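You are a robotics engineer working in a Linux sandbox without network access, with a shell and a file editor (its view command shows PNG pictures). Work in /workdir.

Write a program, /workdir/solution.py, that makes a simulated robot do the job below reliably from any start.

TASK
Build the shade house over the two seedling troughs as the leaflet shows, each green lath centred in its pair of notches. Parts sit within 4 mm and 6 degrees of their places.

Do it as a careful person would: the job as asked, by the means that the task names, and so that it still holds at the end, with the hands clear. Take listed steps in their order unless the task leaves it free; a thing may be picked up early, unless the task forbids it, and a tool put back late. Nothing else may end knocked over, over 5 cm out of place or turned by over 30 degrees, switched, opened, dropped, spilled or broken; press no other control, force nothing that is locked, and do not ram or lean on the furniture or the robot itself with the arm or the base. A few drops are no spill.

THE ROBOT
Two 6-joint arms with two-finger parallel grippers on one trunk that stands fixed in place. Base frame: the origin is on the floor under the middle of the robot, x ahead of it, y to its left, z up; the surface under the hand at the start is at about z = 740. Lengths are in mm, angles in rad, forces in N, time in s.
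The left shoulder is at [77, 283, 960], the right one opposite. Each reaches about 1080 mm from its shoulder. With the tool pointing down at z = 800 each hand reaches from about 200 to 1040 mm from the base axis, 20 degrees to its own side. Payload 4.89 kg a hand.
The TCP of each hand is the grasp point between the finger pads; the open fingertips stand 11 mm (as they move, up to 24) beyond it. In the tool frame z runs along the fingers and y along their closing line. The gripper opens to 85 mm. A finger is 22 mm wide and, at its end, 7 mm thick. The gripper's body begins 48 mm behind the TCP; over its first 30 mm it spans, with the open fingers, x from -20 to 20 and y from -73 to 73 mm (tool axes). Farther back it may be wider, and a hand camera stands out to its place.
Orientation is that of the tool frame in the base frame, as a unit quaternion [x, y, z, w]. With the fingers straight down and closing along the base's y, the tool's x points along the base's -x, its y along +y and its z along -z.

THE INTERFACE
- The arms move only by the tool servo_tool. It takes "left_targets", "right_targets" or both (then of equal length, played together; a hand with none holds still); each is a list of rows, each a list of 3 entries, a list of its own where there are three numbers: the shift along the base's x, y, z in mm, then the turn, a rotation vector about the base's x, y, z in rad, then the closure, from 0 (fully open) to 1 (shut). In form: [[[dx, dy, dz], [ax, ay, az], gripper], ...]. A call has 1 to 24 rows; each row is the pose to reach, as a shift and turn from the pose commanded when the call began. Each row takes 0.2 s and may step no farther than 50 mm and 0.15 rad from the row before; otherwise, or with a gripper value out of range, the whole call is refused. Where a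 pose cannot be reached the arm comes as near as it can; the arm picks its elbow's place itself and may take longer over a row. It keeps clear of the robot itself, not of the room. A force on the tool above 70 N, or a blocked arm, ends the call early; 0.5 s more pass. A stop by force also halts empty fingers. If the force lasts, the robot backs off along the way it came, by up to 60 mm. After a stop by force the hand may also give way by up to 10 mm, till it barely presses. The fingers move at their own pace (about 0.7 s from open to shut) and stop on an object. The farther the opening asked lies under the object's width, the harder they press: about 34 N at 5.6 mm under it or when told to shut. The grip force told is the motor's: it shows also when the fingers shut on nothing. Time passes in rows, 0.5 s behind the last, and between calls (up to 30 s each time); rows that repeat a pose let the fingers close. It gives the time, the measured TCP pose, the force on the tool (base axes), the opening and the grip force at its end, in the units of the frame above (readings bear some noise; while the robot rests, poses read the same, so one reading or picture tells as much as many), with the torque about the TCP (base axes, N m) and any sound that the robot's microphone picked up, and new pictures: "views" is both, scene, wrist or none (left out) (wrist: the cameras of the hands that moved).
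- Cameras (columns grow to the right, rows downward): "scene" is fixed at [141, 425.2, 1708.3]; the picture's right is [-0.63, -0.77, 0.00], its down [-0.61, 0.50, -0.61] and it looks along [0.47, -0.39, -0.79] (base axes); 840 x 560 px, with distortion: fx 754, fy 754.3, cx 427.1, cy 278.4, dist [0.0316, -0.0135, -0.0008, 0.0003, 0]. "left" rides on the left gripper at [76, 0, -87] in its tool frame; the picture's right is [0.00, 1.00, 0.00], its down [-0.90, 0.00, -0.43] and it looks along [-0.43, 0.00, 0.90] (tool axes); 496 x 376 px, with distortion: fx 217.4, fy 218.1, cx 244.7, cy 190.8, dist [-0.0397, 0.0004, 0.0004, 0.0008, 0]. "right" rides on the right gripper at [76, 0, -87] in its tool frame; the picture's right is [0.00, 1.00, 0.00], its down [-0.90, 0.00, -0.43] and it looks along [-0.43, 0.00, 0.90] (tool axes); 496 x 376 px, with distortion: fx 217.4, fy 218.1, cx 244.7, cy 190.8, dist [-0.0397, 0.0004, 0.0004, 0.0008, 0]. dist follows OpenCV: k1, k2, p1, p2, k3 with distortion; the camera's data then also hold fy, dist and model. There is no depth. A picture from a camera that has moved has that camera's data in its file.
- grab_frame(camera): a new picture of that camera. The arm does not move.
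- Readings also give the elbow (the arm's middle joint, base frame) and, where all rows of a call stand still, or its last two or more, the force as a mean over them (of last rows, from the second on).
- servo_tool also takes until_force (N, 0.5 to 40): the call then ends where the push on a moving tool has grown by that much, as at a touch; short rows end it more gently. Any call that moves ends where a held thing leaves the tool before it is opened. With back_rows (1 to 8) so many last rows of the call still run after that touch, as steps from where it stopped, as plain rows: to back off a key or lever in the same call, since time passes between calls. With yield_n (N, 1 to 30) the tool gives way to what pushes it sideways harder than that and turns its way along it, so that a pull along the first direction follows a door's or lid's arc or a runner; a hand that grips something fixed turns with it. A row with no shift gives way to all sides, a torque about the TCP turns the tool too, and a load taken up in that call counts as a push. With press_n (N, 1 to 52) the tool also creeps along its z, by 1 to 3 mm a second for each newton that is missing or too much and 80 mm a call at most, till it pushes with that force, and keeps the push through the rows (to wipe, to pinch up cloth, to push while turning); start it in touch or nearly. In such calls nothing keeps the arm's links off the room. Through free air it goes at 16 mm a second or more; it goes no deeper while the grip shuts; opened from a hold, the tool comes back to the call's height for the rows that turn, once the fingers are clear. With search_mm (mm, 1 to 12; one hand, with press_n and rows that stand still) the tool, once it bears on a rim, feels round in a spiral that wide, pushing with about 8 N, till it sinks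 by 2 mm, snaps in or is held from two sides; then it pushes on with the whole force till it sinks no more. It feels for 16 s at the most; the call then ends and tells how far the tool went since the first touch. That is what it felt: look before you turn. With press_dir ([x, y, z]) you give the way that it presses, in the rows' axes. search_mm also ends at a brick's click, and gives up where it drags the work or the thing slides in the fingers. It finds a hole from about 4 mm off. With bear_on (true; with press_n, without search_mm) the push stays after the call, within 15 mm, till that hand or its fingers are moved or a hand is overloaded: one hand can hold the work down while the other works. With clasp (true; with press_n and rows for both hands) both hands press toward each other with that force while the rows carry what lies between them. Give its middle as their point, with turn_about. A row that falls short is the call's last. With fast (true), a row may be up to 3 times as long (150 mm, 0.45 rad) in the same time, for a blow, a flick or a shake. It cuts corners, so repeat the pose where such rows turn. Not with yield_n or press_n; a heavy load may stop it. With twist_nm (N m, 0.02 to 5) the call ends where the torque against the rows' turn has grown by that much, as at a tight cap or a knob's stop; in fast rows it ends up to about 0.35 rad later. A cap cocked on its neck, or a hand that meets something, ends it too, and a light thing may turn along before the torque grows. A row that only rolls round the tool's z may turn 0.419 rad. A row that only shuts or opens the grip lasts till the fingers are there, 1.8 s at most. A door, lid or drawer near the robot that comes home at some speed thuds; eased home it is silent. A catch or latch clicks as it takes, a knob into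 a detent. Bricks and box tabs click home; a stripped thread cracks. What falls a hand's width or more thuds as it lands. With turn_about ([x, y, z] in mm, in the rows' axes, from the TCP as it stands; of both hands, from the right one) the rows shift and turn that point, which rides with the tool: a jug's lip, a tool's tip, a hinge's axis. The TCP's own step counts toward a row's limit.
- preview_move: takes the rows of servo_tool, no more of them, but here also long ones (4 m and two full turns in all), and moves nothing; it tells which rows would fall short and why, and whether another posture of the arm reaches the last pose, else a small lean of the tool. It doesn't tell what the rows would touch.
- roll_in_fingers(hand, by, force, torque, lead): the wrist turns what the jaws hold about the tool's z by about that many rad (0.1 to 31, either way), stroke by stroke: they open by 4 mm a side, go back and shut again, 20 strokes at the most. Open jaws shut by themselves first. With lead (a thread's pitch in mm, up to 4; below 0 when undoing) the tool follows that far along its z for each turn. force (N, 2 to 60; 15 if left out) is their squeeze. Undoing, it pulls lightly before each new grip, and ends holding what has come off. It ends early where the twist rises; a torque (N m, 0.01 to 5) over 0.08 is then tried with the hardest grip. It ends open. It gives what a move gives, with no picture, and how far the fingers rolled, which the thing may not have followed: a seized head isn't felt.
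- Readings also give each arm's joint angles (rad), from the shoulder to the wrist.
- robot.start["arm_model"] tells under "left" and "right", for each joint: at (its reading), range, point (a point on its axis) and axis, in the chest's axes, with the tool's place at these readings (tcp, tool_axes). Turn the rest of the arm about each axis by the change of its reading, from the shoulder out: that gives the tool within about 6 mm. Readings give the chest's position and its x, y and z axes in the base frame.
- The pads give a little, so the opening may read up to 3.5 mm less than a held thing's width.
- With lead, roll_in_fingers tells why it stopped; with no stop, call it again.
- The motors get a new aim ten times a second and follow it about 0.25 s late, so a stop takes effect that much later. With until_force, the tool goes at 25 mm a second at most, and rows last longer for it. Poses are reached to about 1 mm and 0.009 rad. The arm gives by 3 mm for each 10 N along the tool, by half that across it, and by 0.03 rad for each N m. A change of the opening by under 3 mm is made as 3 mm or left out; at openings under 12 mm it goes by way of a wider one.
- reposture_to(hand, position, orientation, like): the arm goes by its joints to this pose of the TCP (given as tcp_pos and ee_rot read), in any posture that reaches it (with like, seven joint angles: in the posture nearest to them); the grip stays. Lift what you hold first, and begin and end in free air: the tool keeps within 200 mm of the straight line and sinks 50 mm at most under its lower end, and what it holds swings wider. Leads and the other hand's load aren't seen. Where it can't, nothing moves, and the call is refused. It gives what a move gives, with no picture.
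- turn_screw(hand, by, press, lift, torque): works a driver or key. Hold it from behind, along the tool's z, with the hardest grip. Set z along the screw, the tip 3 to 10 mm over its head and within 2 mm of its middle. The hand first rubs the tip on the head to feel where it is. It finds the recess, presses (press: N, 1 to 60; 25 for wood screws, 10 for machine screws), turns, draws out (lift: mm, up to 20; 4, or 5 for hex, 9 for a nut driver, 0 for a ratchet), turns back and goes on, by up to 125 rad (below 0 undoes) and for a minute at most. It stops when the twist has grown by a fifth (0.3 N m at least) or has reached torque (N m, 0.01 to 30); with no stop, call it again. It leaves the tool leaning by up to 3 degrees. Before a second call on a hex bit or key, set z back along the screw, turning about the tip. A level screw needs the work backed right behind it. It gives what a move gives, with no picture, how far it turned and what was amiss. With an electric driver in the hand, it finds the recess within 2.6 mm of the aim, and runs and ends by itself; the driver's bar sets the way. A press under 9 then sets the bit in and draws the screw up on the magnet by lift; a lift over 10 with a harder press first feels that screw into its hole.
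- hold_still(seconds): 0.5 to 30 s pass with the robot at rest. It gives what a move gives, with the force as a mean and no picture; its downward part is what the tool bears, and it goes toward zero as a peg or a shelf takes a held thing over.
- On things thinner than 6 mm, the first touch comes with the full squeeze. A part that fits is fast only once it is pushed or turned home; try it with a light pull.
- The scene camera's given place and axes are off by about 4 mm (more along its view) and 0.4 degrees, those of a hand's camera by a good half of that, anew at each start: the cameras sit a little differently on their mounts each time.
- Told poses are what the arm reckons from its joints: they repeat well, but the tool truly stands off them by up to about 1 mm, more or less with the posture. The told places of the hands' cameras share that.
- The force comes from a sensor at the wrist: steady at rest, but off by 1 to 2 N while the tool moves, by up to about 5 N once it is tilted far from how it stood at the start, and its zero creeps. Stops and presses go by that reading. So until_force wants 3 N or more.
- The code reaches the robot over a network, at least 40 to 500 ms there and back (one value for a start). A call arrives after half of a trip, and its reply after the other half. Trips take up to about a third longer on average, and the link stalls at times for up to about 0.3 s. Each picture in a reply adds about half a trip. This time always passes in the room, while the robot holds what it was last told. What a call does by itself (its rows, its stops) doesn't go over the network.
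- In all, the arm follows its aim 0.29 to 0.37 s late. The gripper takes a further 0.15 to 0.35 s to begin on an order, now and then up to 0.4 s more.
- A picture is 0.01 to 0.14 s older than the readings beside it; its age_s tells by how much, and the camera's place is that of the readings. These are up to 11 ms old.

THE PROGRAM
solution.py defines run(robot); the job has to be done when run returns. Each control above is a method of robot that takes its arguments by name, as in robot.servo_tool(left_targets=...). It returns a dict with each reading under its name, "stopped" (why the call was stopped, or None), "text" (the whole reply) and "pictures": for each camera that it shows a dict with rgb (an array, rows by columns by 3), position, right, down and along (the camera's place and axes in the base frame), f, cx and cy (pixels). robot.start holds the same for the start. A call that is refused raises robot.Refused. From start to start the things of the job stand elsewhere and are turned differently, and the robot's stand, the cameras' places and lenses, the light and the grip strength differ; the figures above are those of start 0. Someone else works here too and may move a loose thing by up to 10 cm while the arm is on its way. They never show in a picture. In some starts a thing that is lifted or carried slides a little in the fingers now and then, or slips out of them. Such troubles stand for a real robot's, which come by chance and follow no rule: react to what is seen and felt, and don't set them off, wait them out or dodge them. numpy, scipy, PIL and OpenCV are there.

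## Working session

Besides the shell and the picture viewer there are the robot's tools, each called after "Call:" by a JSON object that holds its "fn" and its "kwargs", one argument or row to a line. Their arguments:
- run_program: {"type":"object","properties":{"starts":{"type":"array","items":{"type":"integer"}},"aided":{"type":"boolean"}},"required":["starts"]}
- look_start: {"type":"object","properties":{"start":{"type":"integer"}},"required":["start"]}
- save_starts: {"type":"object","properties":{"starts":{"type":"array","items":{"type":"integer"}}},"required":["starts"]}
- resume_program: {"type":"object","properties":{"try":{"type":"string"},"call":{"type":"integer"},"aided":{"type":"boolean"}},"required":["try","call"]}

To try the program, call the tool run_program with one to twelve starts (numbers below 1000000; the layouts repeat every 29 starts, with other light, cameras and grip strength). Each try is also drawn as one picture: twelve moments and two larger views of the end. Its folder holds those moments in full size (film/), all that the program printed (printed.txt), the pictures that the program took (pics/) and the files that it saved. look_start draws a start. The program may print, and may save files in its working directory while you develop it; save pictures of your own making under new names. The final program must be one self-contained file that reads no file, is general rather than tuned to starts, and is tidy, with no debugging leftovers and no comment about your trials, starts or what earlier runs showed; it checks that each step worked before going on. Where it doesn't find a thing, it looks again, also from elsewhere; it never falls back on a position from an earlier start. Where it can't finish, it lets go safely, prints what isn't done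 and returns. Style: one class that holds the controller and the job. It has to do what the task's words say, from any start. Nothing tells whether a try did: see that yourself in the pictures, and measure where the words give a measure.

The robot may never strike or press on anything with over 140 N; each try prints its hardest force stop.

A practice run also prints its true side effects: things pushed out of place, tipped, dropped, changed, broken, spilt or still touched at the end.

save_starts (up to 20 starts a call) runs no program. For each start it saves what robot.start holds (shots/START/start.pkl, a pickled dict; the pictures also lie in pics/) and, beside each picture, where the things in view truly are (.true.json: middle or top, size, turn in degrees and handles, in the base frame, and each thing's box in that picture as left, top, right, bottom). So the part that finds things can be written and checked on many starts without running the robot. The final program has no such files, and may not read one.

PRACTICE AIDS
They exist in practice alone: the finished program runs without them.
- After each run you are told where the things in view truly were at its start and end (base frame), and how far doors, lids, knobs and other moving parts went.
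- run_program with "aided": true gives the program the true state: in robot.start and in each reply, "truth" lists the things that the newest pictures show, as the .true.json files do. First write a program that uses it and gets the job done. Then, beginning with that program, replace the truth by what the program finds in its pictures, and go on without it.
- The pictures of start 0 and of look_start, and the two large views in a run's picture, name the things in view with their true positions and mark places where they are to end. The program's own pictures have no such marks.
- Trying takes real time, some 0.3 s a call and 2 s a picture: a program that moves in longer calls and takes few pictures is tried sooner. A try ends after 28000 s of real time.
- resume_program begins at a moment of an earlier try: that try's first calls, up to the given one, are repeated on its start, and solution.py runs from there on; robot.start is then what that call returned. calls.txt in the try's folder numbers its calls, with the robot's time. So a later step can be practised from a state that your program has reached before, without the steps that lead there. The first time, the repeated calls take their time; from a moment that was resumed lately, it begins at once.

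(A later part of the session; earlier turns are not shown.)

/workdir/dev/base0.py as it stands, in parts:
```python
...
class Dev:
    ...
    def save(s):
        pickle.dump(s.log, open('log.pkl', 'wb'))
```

```bash
cd /workdir/runs/004_start0; ls . pics film; head -60 printed.txt | cut -c1-700; head calls.txt
```

```text
.:
calls.txt
film
film.png
log.pkl
pics
printed.txt
solution.py

film:
00_0s.png
01_7s.png
02_16s.png
03_22s.png
04_30s.png
05_36s.png
06_42s.png
07_49s.png
08_56s.png
09_62s.png
10_68s.png
11_68s.png

pics:
000_left.json
000_left.png
000_right.json
000_right.png
000_scene.json
000_scene.png
003_left.json
003_left.png
006_left.json
006_left.png
008_left.json
008_left.png
010_left.json
010_left.png
013_left.json
013_left.png
015_left.json
015_left.png
018_left.json
018_left.png
020_left.json
020_left.png
023_left.json
023_left.png
027_left.json
027_left.png
029_left.json
029_left.png
032_left.json
032_left.png
034_left.json
034_left.png
038_left.json
038_left.png
040_left.json
040_left.png
043_left.json
043_left.png
045_left.json
045_left.png
049_left.json
049_left.png
 right t 1.6 pos [549.6, -449.9, 1049.7] err [-0.4  0.1 -0.3] [ 0.002 -0.004  0.   ] F [0.4, -0.3, -0.4] M [0.02, 0.05, -0.01] gap 85.3 0.0 q [-0.339, -0.023, 0.0, 1.834, 1.813, 1.567, -0.34]
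 left t 3.6 pos [600.4, 149.5, 1050.1] err [ 0.4 -0.5  0.1] [0.002 0.    0.002] F [-0.3, -0.8, 1.1] M [0.12, -0.04, 0.0] gap 85.3 0.1 q [0.241, 0.251, 0.0, 1.524, 1.773, 1.573, 0.243]
dict_keys(['stopped', 'text', 'taken', 'truth', 'pictures'])
taken
[{'name': 'seedling trough', 'centre': [495.0, 376.0, 772.0], 'size': [160.0, 40.0, 40.0], 'yaw': 87.0, 'tilt': 0, 'foot_top_z': [752.0, 792.0]}, {'name': 'seedling trough', 'centre': [607.0, 340.0, 772.0], 'size': [160.0, 40.0, 40.0], 'yaw': 87.0, 'tilt': 0, 'foot_top_z': [752.0, 792.0]}, {'name': 'round post', 'centre': [725.0, 388.0, 825.0], 'size': [18.0, 18.0, 138.0], 'yaw': -90.0, 'tilt': 0, 'foot_top_z': [756.0, 894.0]}, {'name': 'round post', 'centre': [725.0, 328.0, 825.0], 'size': [18.0, 18.0, 138.0], 'yaw': -90.0, 'tilt': 0, 'foot_top_z': [756.0, 894.0]}, {'name': 'round post', 'centre': [725.0, 268.0, 825.0], 'size': [18.0, 18.0, 138.0], 'yaw': -90.0, 'tilt': 0, 'foot_top_z': [75
time: 3.6
left_tcp_pos: [600.4, 149.5, 1050.1]
left_ee_rot: [-0.001, 1.0, 0.001, 0.0]
left_wrist_force: [-0.3, -0.8, 1.1]
left_moment: [0.12, -0.04, 0.0]
left_finger_gap: 85.3
left_gripper_force: 0.1
left_joint angles: [0.241, 0.251, 0.0, 1.524, 1.773, 1.573, 0.243]
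left_elbow: [161.0, 388.1, 1371.8]
right_tcp_pos: [549.6, -450.0, 1049.7]
right_ee_rot: [0.0, 1.0, 0.0, 0.0]
right_wrist_force: [0.4, 0.0, -0.6]
right_moment: [0.0, 0.04, 0.0]
right_finger_gap: 85.3
right_gripper_force: 0.1
right_joint angles: [-0.339, -0.021, 0.0, 1.833, 1.812, 1.571, -0.339]
right_elbow: [54.1, -410.1, 1384.8]
left joints allow a turn about the tool's z of: [3.142, -2.793]
chest position: [0.1, 0.0, 960.1]
chest axes: [[1.0, -0.0001, -0.0001], [0.0001, 1.0, 0.0], [0.0001, 0.0, 1.0]]
floor left t 6.7 pos [680.0, -0.5, 899.6] err [ 0.  -0.5 -0.4] [0.    0.    0.002] F [0.1, -0.1, 0.1] M [0.02, 0.02, 0.01] gap 85.3 0.0 q [0.415, 0.696, 0.0, 1.251, 1.948, 1.571, 0.417]
floor left t 9.2 pos [679.9, 79.7, 830.2] err [-0.1 -0.3  0.2] [0.    0.    0.002] F [0.3, -0.4, 0.7] M [0.06, 0.04, 0.01] gap 85.3 0.1 q [0.311, 0.682, 0.0, 1.477, 2.159, 1.571, 0.312]
floor left t 11.3 pos [619.9, 119.8, 799.7] err [-0.1 -0.2 -0.3] [0.    0.    0.002] F [0.0, -1.1, 0.5] M [0.15, -0.01, 0.0] gap 85.3 0.1 q [0.279, 0.593, 0.0, 1.74, 2.334, 1.571, 0.281]
floor90 left t 15.5 pos [680.1, 59.9, 829.9] err [ 0.1 -0.1 -0.1] [ 0.006  0.003 -0.003] F [0.4, 0.6, 0.0] M [-0.1, 0.05, -0.01] gap 85.3 0.1 q [0.339, 0.705, 0.0, 1.436, 2.138, 1.574, -1.232]
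beam left t 19.7 pos [560.4, 59.7, 800.4] err [ 0.4 -0.3  0.4] [-0.004  0.     0.002] F [0.1, -0.3, -0.1] M [0.05, 0.01, 0.0] gap 85.3 0.1 q [0.405, 0.559, 0.0, 1.801, 2.361, 1.569, 0.407]
beam left t 21.9 pos [519.7, 99.3, 800.3] err [-0.3 -0.7  0.3] [-0.004 -0.002  0.002] F [0.1, -1.1, 0.0] M [0.17, 0.0, 0.0] gap 85.3 0.1 q [0.367, 0.463, 0.0, 1.974, 2.438, 1.569, 0.368]
beam90 left t 26.1 pos [520.3, 80.0, 800.2] err [0.3 0.  0.2] [-0.     0.003  0.003] F [0.1, 0.1, 0.3] M [-0.01, 0.03, -0.01] gap 85.3 0.1 q [0.4, 0.483, 0.0, 1.936, 2.416, 1.571, -1.168]
beamside left t 30.3 pos [500.2, 59.6, 810.0] err [ 0.2 -0.4  0. ] [-0.002 -0.     0.001] F [-0.3, 1.0, 0.3] M [-0.1, 0.0, -0.11] gap 85.3 0.0 q [0.564, 0.508, 0.0, 2.197, 3.161, 1.84, 0.501]
up left t 32.9 pos [499.6, 99.9, 949.9] err [-0.4 -0.1 -0.1] [-0.004  0.002 -0.002] F [0.5, -0.4, 0.1] M [0.05, 0.07, -0.01] gap 85.3 0.0 q [0.379, 0.192, 0.0, 1.871, 2.063, 1.567, 0.377]
trough left t 35.7 pos [600.0, 340.1, 870.2] err [0.  0.1 0.2] [-0.004  0.    -0.002] F [-0.3, -0.8, 0.1] M [0.1, -0.06, -0.01] gap 85.3 0.0 q [-0.103, 0.309, 0.0, 1.962, 2.269, 1.569, -0.105]
trough left t 38.0 pos [500.2, 375.3, 830.0] err [ 0.2 -0.7  0. ] [-0.002  0.    -0.002] F [0.3, -0.1, 0.0] M [0.02, 0.05, 0.0] gap 85.3 0.0 q [-0.208, 0.182, 0.0, 2.285, 2.464, 1.569, -0.211]
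trough90 left t 42.3 pos [500.3, 375.2, 830.1] err [ 0.3 -0.8  0.1] [-0.     0.003 -0.001] F [0.7, -0.2, 0.2] M [0.04, 0.1, -0.01] gap 85.3 0.0 q [-0.206, 0.182, 0.0, 2.283, 2.461, 1.571, -1.778]
troughside left t 46.6 pos [470.6, 375.6, 830.4] err [ 0.6 -0.4  0.4] [ 0.001 -0.002  0.004] F [0.0, 1.1, 1.3] M [-0.1, 0.1, -0.12] gap 85.3 0.0 q [-0.323, 0.216, 0.0, 2.716, 3.437, 1.412, -0.279]
up left t 49.3 pos [599.8, 299.2, 959.7] err [-0.2 -0.8 -0.3] [ 0.004 -0.002  0.002] F [-0.4, 0.3, 0.2] M [-0.04, -0.05, -0.01] gap 85.3 0.1 q [-0.024, 0.202, 0.0, 1.831, 2.035, 1.574, -0.023]
post left t 51.3 pos [725.0, 298.3, 929.7] err [ 0.   0.3 -0.3] [ 0.002 -0.002  0.002] F [-0.3, -0.4, 0.5] M [0.05, -0.03, 0.0] gap 85.3 0.1 q [-0.017, 0.503, 0.0, 1.491, 1.995, 1.573, -0.016]
post left t 53.6 pos [680.0, 298.0, 899.9] err [ 0.   0.  -0.1] [ 0.002 -0.002  0.002] F [0.3, -0.1, 0.8] M [0.03, 0.04, 0.0] gap 85.3 0.0 q [-0.019, 0.442, 0.0, 1.674, 2.117, 1.573, -0.017]
postside left t 56.4 pos [639.9, 298.0, 880.0] err [-0.1  0.   0. ] [ 0.004 -0.     0.001] F [0.2, 1.6, 0.6] M [-0.15, 0.08, -0.17] gap 85.3 0.0 q [-0.026, 0.368, 0.0, 2.229, 3.21, 1.56, -0.021]
postside left t 58.6 pos [659.6, 229.3, 850.0] err [-0.4 -0.7  0. ] [0.001 0.001 0.003] F [-0.7, 2.0, 1.0] M [-0.18, 0.07, -0.25] gap 85.3 0.2 q [0.129, 0.581, 0.0, 2.18, 3.541, 1.663, 0.093]
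up left t 61.5 pos [600.1, 199.8, 1000.1] err [ 0.1 -0.2  0.1] [ 0.002 -0.004  0.002] F [-0.4, 0.1, -0.2] M [0.0, -0.05, -0.01] gap 85.3 0.0 q [0.155, 0.232, 0.0, 1.682, 1.916, 1.573, 0.157]
leaf left t 64.4 pos [740.1, -40.3, 949.8] err [ 0.1 -0.3 -0.2] [-0.003  0.002  0.001] F [-0.6, 1.2, 1.4] M [-0.13, 0.08, -0.16] gap 85.3 0.0 q [0.515, 0.689, 0.0, 1.393, 2.628, 1.855, 0.436]
up left t 67.5 pos [599.8, 199.7, 1000.5] err [-0.2 -0.3  0.5] [-0.002  0.    -0.002] F [0.2, -0.9, 0.0] M [0.12, 0.02, 0.0] gap 85.3 0.2 q [0.155, 0.232, 0.0, 1.679, 1.913, 1.569, 0.154]
50.54423809051514
1 1.6 s servo_tool
2 3.6 s servo_tool
3 3.9 s grab_frame
4 6.7 s servo_tool
5 7.1 s grab_frame
6 9.2 s servo_tool
7 9.4 s grab_frame
8 11.3 s servo_tool
9 11.6 s grab_frame
10 15.5 s servo_tool
```

View /workdir/runs/004_start0/film.png

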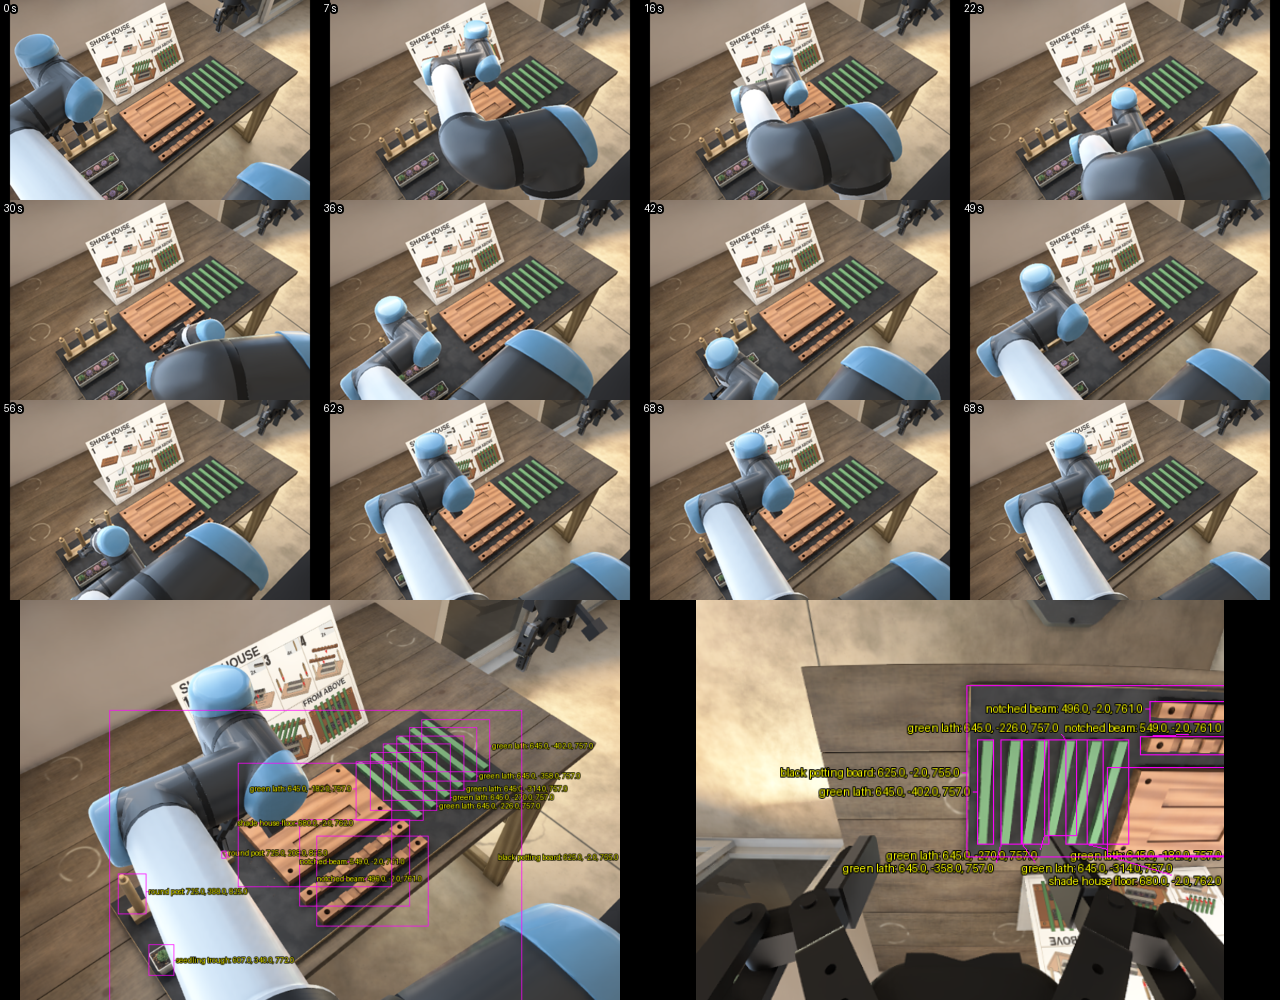

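```bash
cd /workdir; cat > dev/sheet.py <<'EOF'
import sys
from PIL import Image, ImageDraw
def sheet(files, out, cols=2, scale=2.0):
    ims=[Image.open(f).convert('RGB') for f in files]
    w,h=[int(x*scale) for x in ims[0].size]
    rows=(len(ims)+cols-1)//cols
    W=Image.new('RGB',(w*cols,h*rows))
    for i,(im,f) in enumerate(zip(ims,files)):
        im=im.resize((w,h),Image.BICUBIC); ImageDraw.Draw(im).text((4,4),f.split('/')[-1],fill=(255,255,0))
        W.paste(im,((i%cols)*w,(i//cols)*h))
    W.save(out)
if __name__=='__main__':
    sheet(sys.argv[4:],sys.argv[1],int(sys.argv[2]),float(sys.argv[3]))
EOF
P=runs/004_start0/pics
python3 dev/sheet.py v/a.png 2 1.8 $P/008_left.png $P/010_left.png $P/018_left.png $P/023_left.png
python3 dev/sheet.py v/b.png 2 1.8 $P/029_left.png $P/034_left.png $P/040_left.png $P/045_left.png
```

```text
(no output)
```

View /workdir/v/a.png

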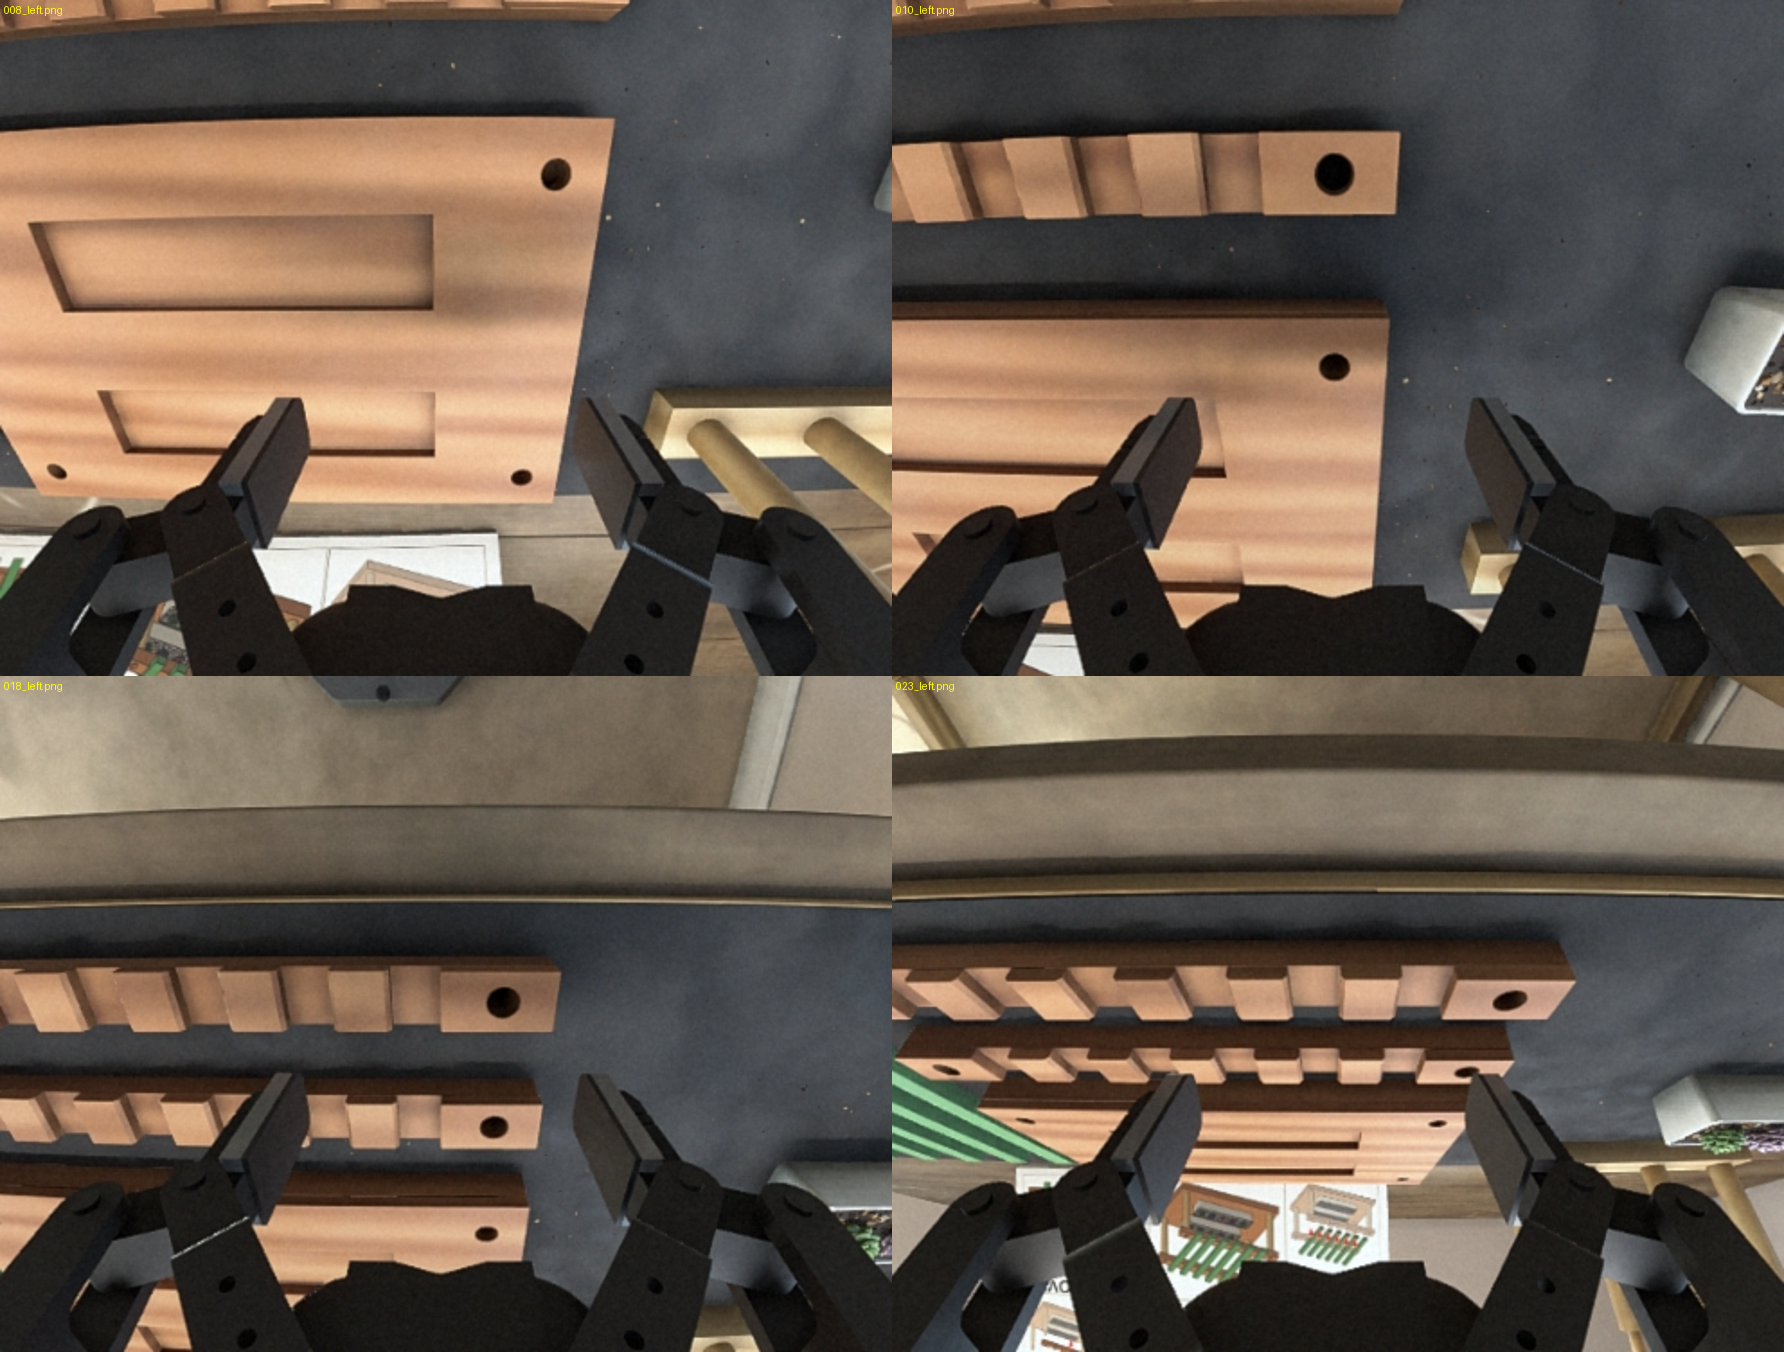

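View /workdir/v/b.png

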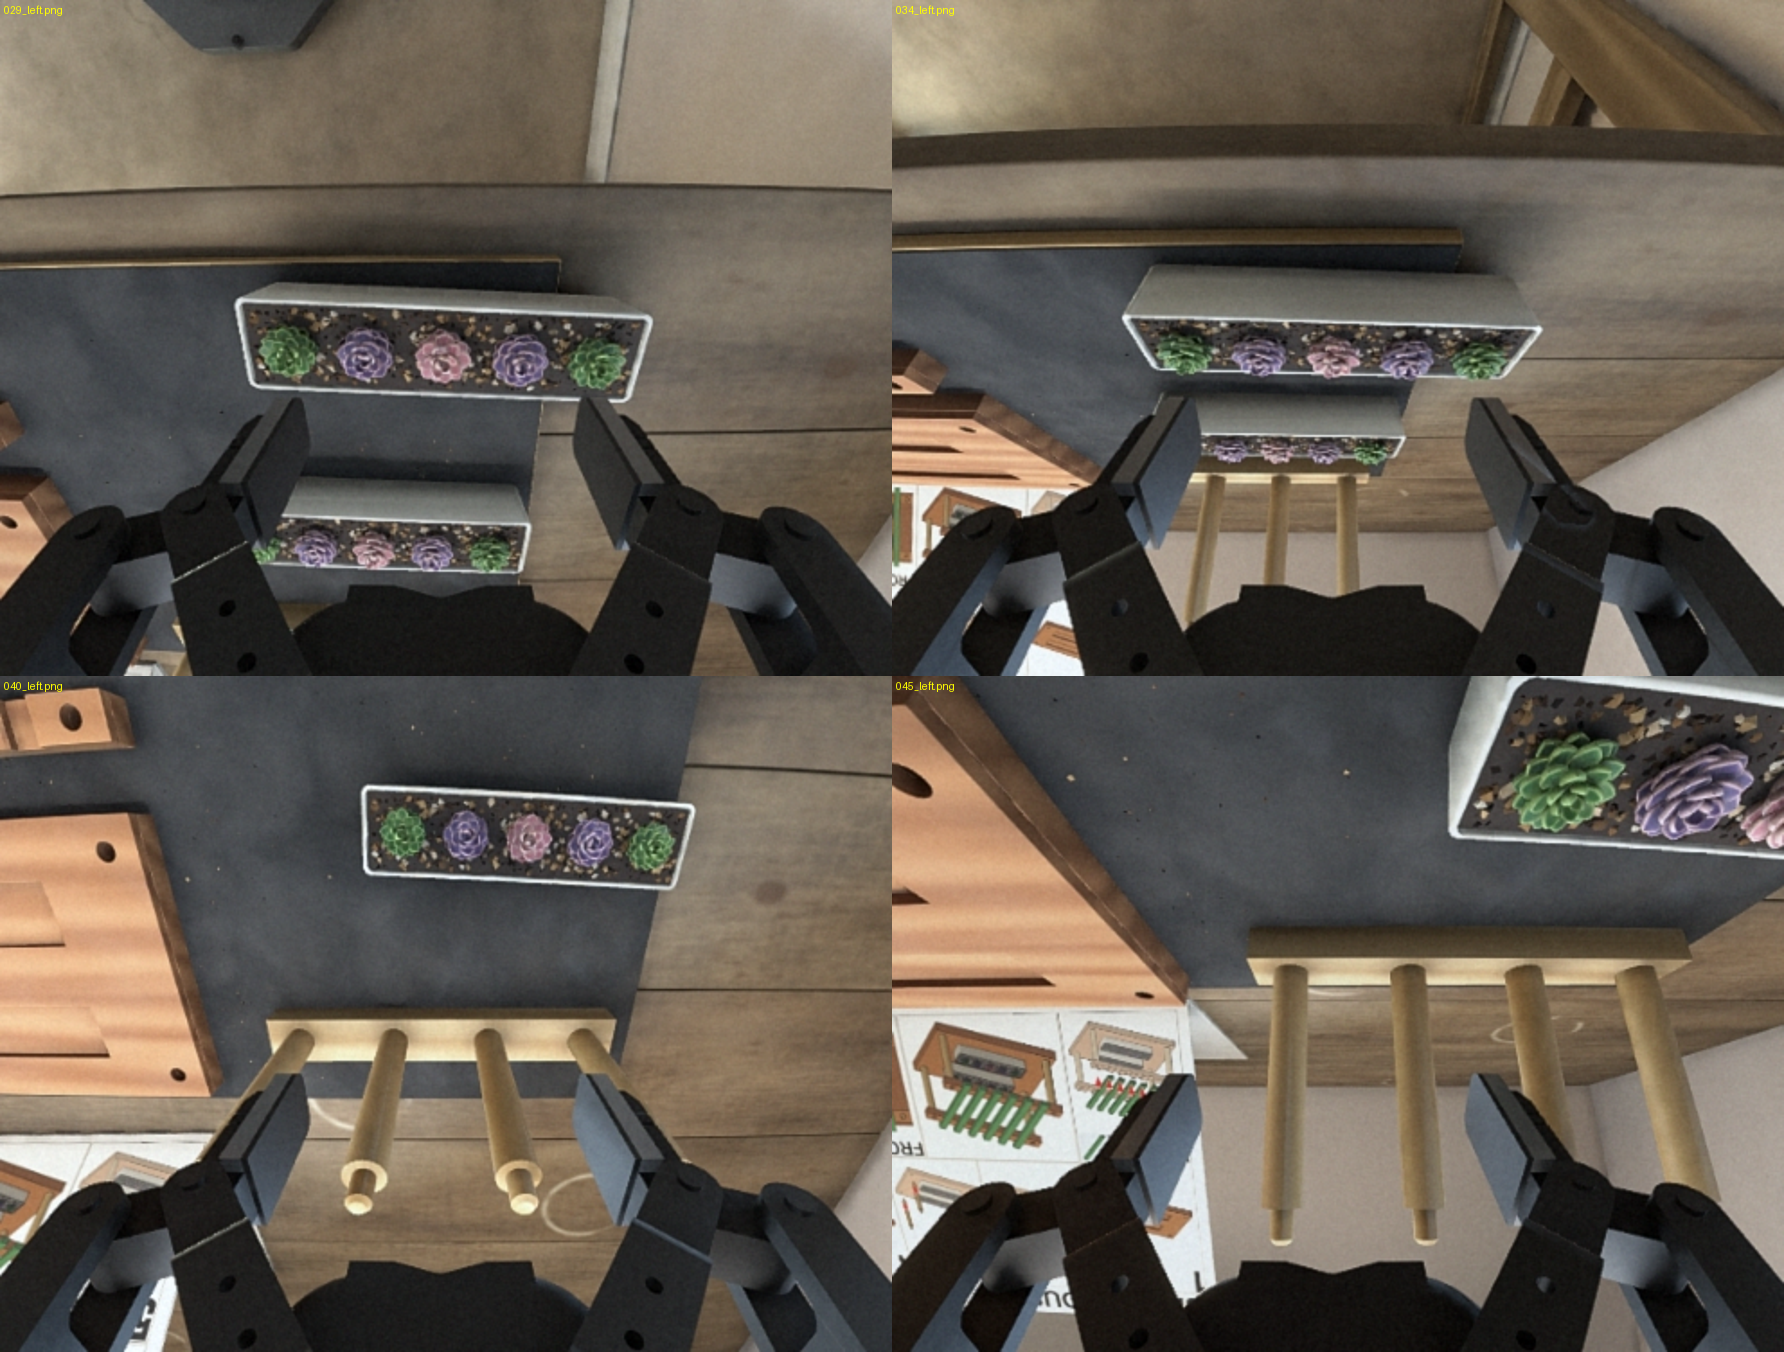

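```bash
cd /workdir; cat > dev/vis0.py <<'EOF'
import numpy as np, cv2, json, pickle
from PIL import Image
def load(path):
    d=json.load(open(path[:-4]+'.json')); d['rgb']=np.array(Image.open(path).convert('RGB')); return d
def proj(pic,P):
    R=np.array([pic['right'],pic['down'],pic['along']],float); c=(np.asarray(P,float)-np.array(pic['position']))@R.T
    x=c[...,0]/c[...,2]; y=c[...,1]/c[...,2]; k1,k2,p1,p2,k3=pic['dist']; r2=x*x+y*y
    k=1+k1*r2+k2*r2*r2+k3*r2**3
    return np.stack([pic['f']*(x*k+2*p1*x*y+p2*(r2+2*x*x))+pic['cx'],pic['fy']*(y*k+p1*(r2+2*y*y)+2*p2*x*y)+pic['cy']],-1)
def ortho(pic,o,u,v,nu,nv,s):
    a,b=np.meshgrid(np.arange(nu)*s,np.arange(nv)*s)
    P=np.array(o,float)+a[...,None]*np.array(u,float)+b[...,None]*np.array(v,float)
    q=proj(pic,P).astype(np.float32)
    return cv2.remap(pic['rgb'],q[...,0],q[...,1],cv2.INTER_CUBIC)
EOF
cat > dev/m1.py <<'EOF'
import sys; sys.path.insert(0,'dev')
from vis0 import *
P='runs/004_start0/pics/'
def grid(im,x0,y0,s,step=10):
    im=im.copy()
    for y in range(int(np.ceil(y0/step))*step,int(y0+im.shape[1]*s),step):
        c=int(round((y-y0)/s)); cv2.line(im,(c,0),(c,12),(255,255,0),1)
        if y%20==0: cv2.putText(im,str(y),(c-10,26),0,0.4,(255,255,0),1)
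    for x in range(int(np.ceil(x0/step))*step,int(x0+im.shape[0]*s),step):
        c=int(round((x-x0)/s)); cv2.line(im,(0,c),(12,c),(255,255,0),1)
        if x%20==0: cv2.putText(im,str(x),(14,c+4),0,0.4,(255,255,0),1)
    return im
a=grid(ortho(load(P+'006_left.png'),[580,-160,772],[0,1,0],[1,0,0],1600,1000,0.2),580,-160,0.2)
b=grid(ortho(load(P+'015_left.png'),[470,-160,770],[0,1,0],[1,0,0],1600,500,0.2),470,-160,0.2)
Image.fromarray(np.vstack([b,a])).save('v/a.png')
EOF
python3 dev/m1.py
```

```text
(no output)
```

View /workdir/v/a.png

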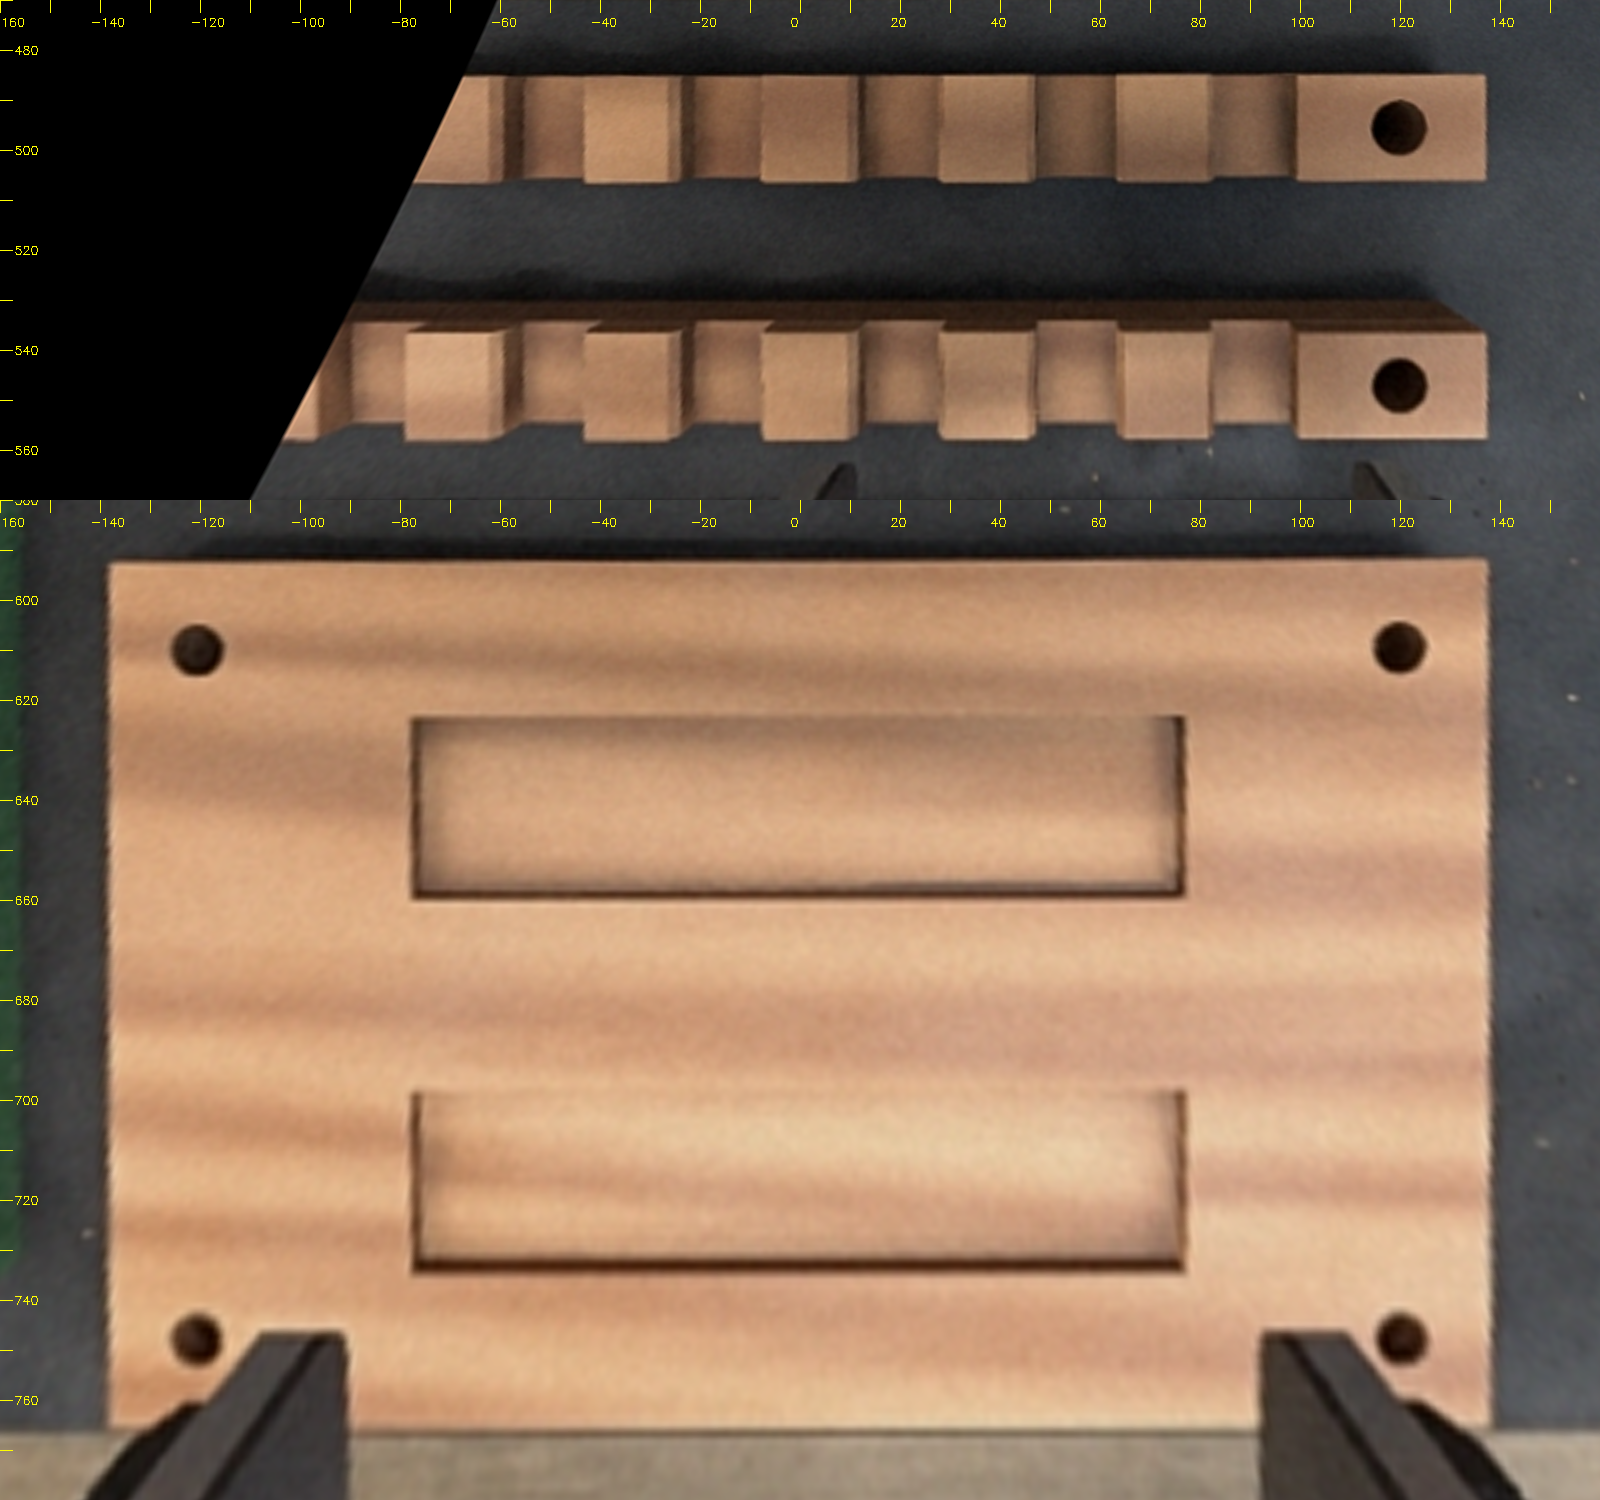

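```bash
cd /workdir; python3 dev/sheet.py v/a.png 4 0.95 $(for s in 1 2 4 5 8 9 11 13 14 17 20 21 26 27 30 31; do echo shots/$s/pics/000_left.png; done)
python3 dev/sheet.py v/b.png 4 0.95 $(for s in 1 2 4 5 8 9 11 13 14 17 20 21 22 27 30 31; do echo shots/$s/pics/000_right.png; done)
python3 -c "
import json
for s in range(0,32,3):
  for h in ['left','right']:
    d=json.load(open(f'shots/{s}/pics/000_{h}.json')); print(s,h,d['f'],d['fy'],d['cx'],d['cy'],d['dist'],d['along'])
"
```

```text
0 left 217.4 218.1 244.7 190.8 [-0.0397, 0.0004, 0.0004, 0.0008, 0] [0.4308, -0.0006, -0.9025]
0 right 217.4 218.1 244.7 190.8 [-0.0397, 0.0004, 0.0004, 0.0008, 0] [0.4311, -0.0007, -0.9023]
3 left 217.4 218.1 244.7 190.8 [-0.0397, 0.0004, 0.0004, 0.0008, 0] [0.4299, 0.001, -0.9029]
3 right 217.4 218.1 244.7 190.8 [-0.0397, 0.0004, 0.0004, 0.0008, 0] [0.4309, 0.0016, -0.9024]
6 left 217.4 218.1 244.7 190.8 [-0.0397, 0.0004, 0.0004, 0.0008, 0] [0.4297, -0.0013, -0.9029]
6 right 217.4 218.1 244.7 190.8 [-0.0397, 0.0004, 0.0004, 0.0008, 0] [0.43, 0.0, -0.9028]
9 left 217.4 218.1 244.7 190.8 [-0.0397, 0.0004, 0.0004, 0.0008, 0] [0.4328, -0.0002, -0.9015]
9 right 217.4 218.1 244.7 190.8 [-0.0397, 0.0004, 0.0004, 0.0008, 0] [0.4303, -0.0009, -0.9027]
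12 left 217.4 218.1 244.7 190.8 [-0.0397, 0.0004, 0.0004, 0.0008, 0] [0.4314, -0.0009, -0.9021]
12 right 217.4 218.1 244.7 190.8 [-0.0397, 0.0004, 0.0004, 0.0008, 0] [0.4308, -0.0006, -0.9024]
15 left 217.4 218.1 244.7 190.8 [-0.0397, 0.0004, 0.0004, 0.0008, 0] [0.4322, 0.0002, -0.9018]
15 right 217.4 218.1 244.7 190.8 [-0.0397, 0.0004, 0.0004, 0.0008, 0] [0.4323, -0.0006, -0.9018]
18 left 217.4 218.1 244.7 190.8 [-0.0397, 0.0004, 0.0004, 0.0008, 0] [0.4289, -0.0, -0.9034]
18 right 217.4 218.1 244.7 190.8 [-0.0397, 0.0004, 0.0004, 0.0008, 0] [0.4295, -0.0026, -0.9031]
21 left 217.4 218.1 244.7 190.8 [-0.0397, 0.0004, 0.0004, 0.0008, 0] [0.4298, -0.0006, -0.903]
21 right 217.4 218.1 244.7 190.8 [-0.0397, 0.0004, 0.0004, 0.0008, 0] [0.4305, -0.0015, -0.9026]
24 left 217.4 218.1 244.7 190.8 [-0.0397, 0.0004, 0.0004, 0.0008, 0] [0.4297, -0.0001, -0.903]
24 right 217.4 218.1 244.7 190.8 [-0.0397, 0.0004, 0.0004, 0.0008, 0] [0.4301, -0.0002, -0.9027]
27 left 217.4 218.1 244.7 190.8 [-0.0397, 0.0004, 0.0004, 0.0008, 0] [0.4313, 0.0014, -0.9022]
27 right 217.4 218.1 244.7 190.8 [-0.0397, 0.0004, 0.0004, 0.0008, 0] [0.4322, 0.0019, -0.9018]
30 left 217.4 218.1 244.7 190.8 [-0.0397, 0.0004, 0.0004, 0.0008, 0] [0.4309, -0.0005, -0.9024]
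30 right 217.4 218.1 244.7 190.8 [-0.0397, 0.0004, 0.0004, 0.0008, 0] [0.4305, -0.0009, -0.9026]
```

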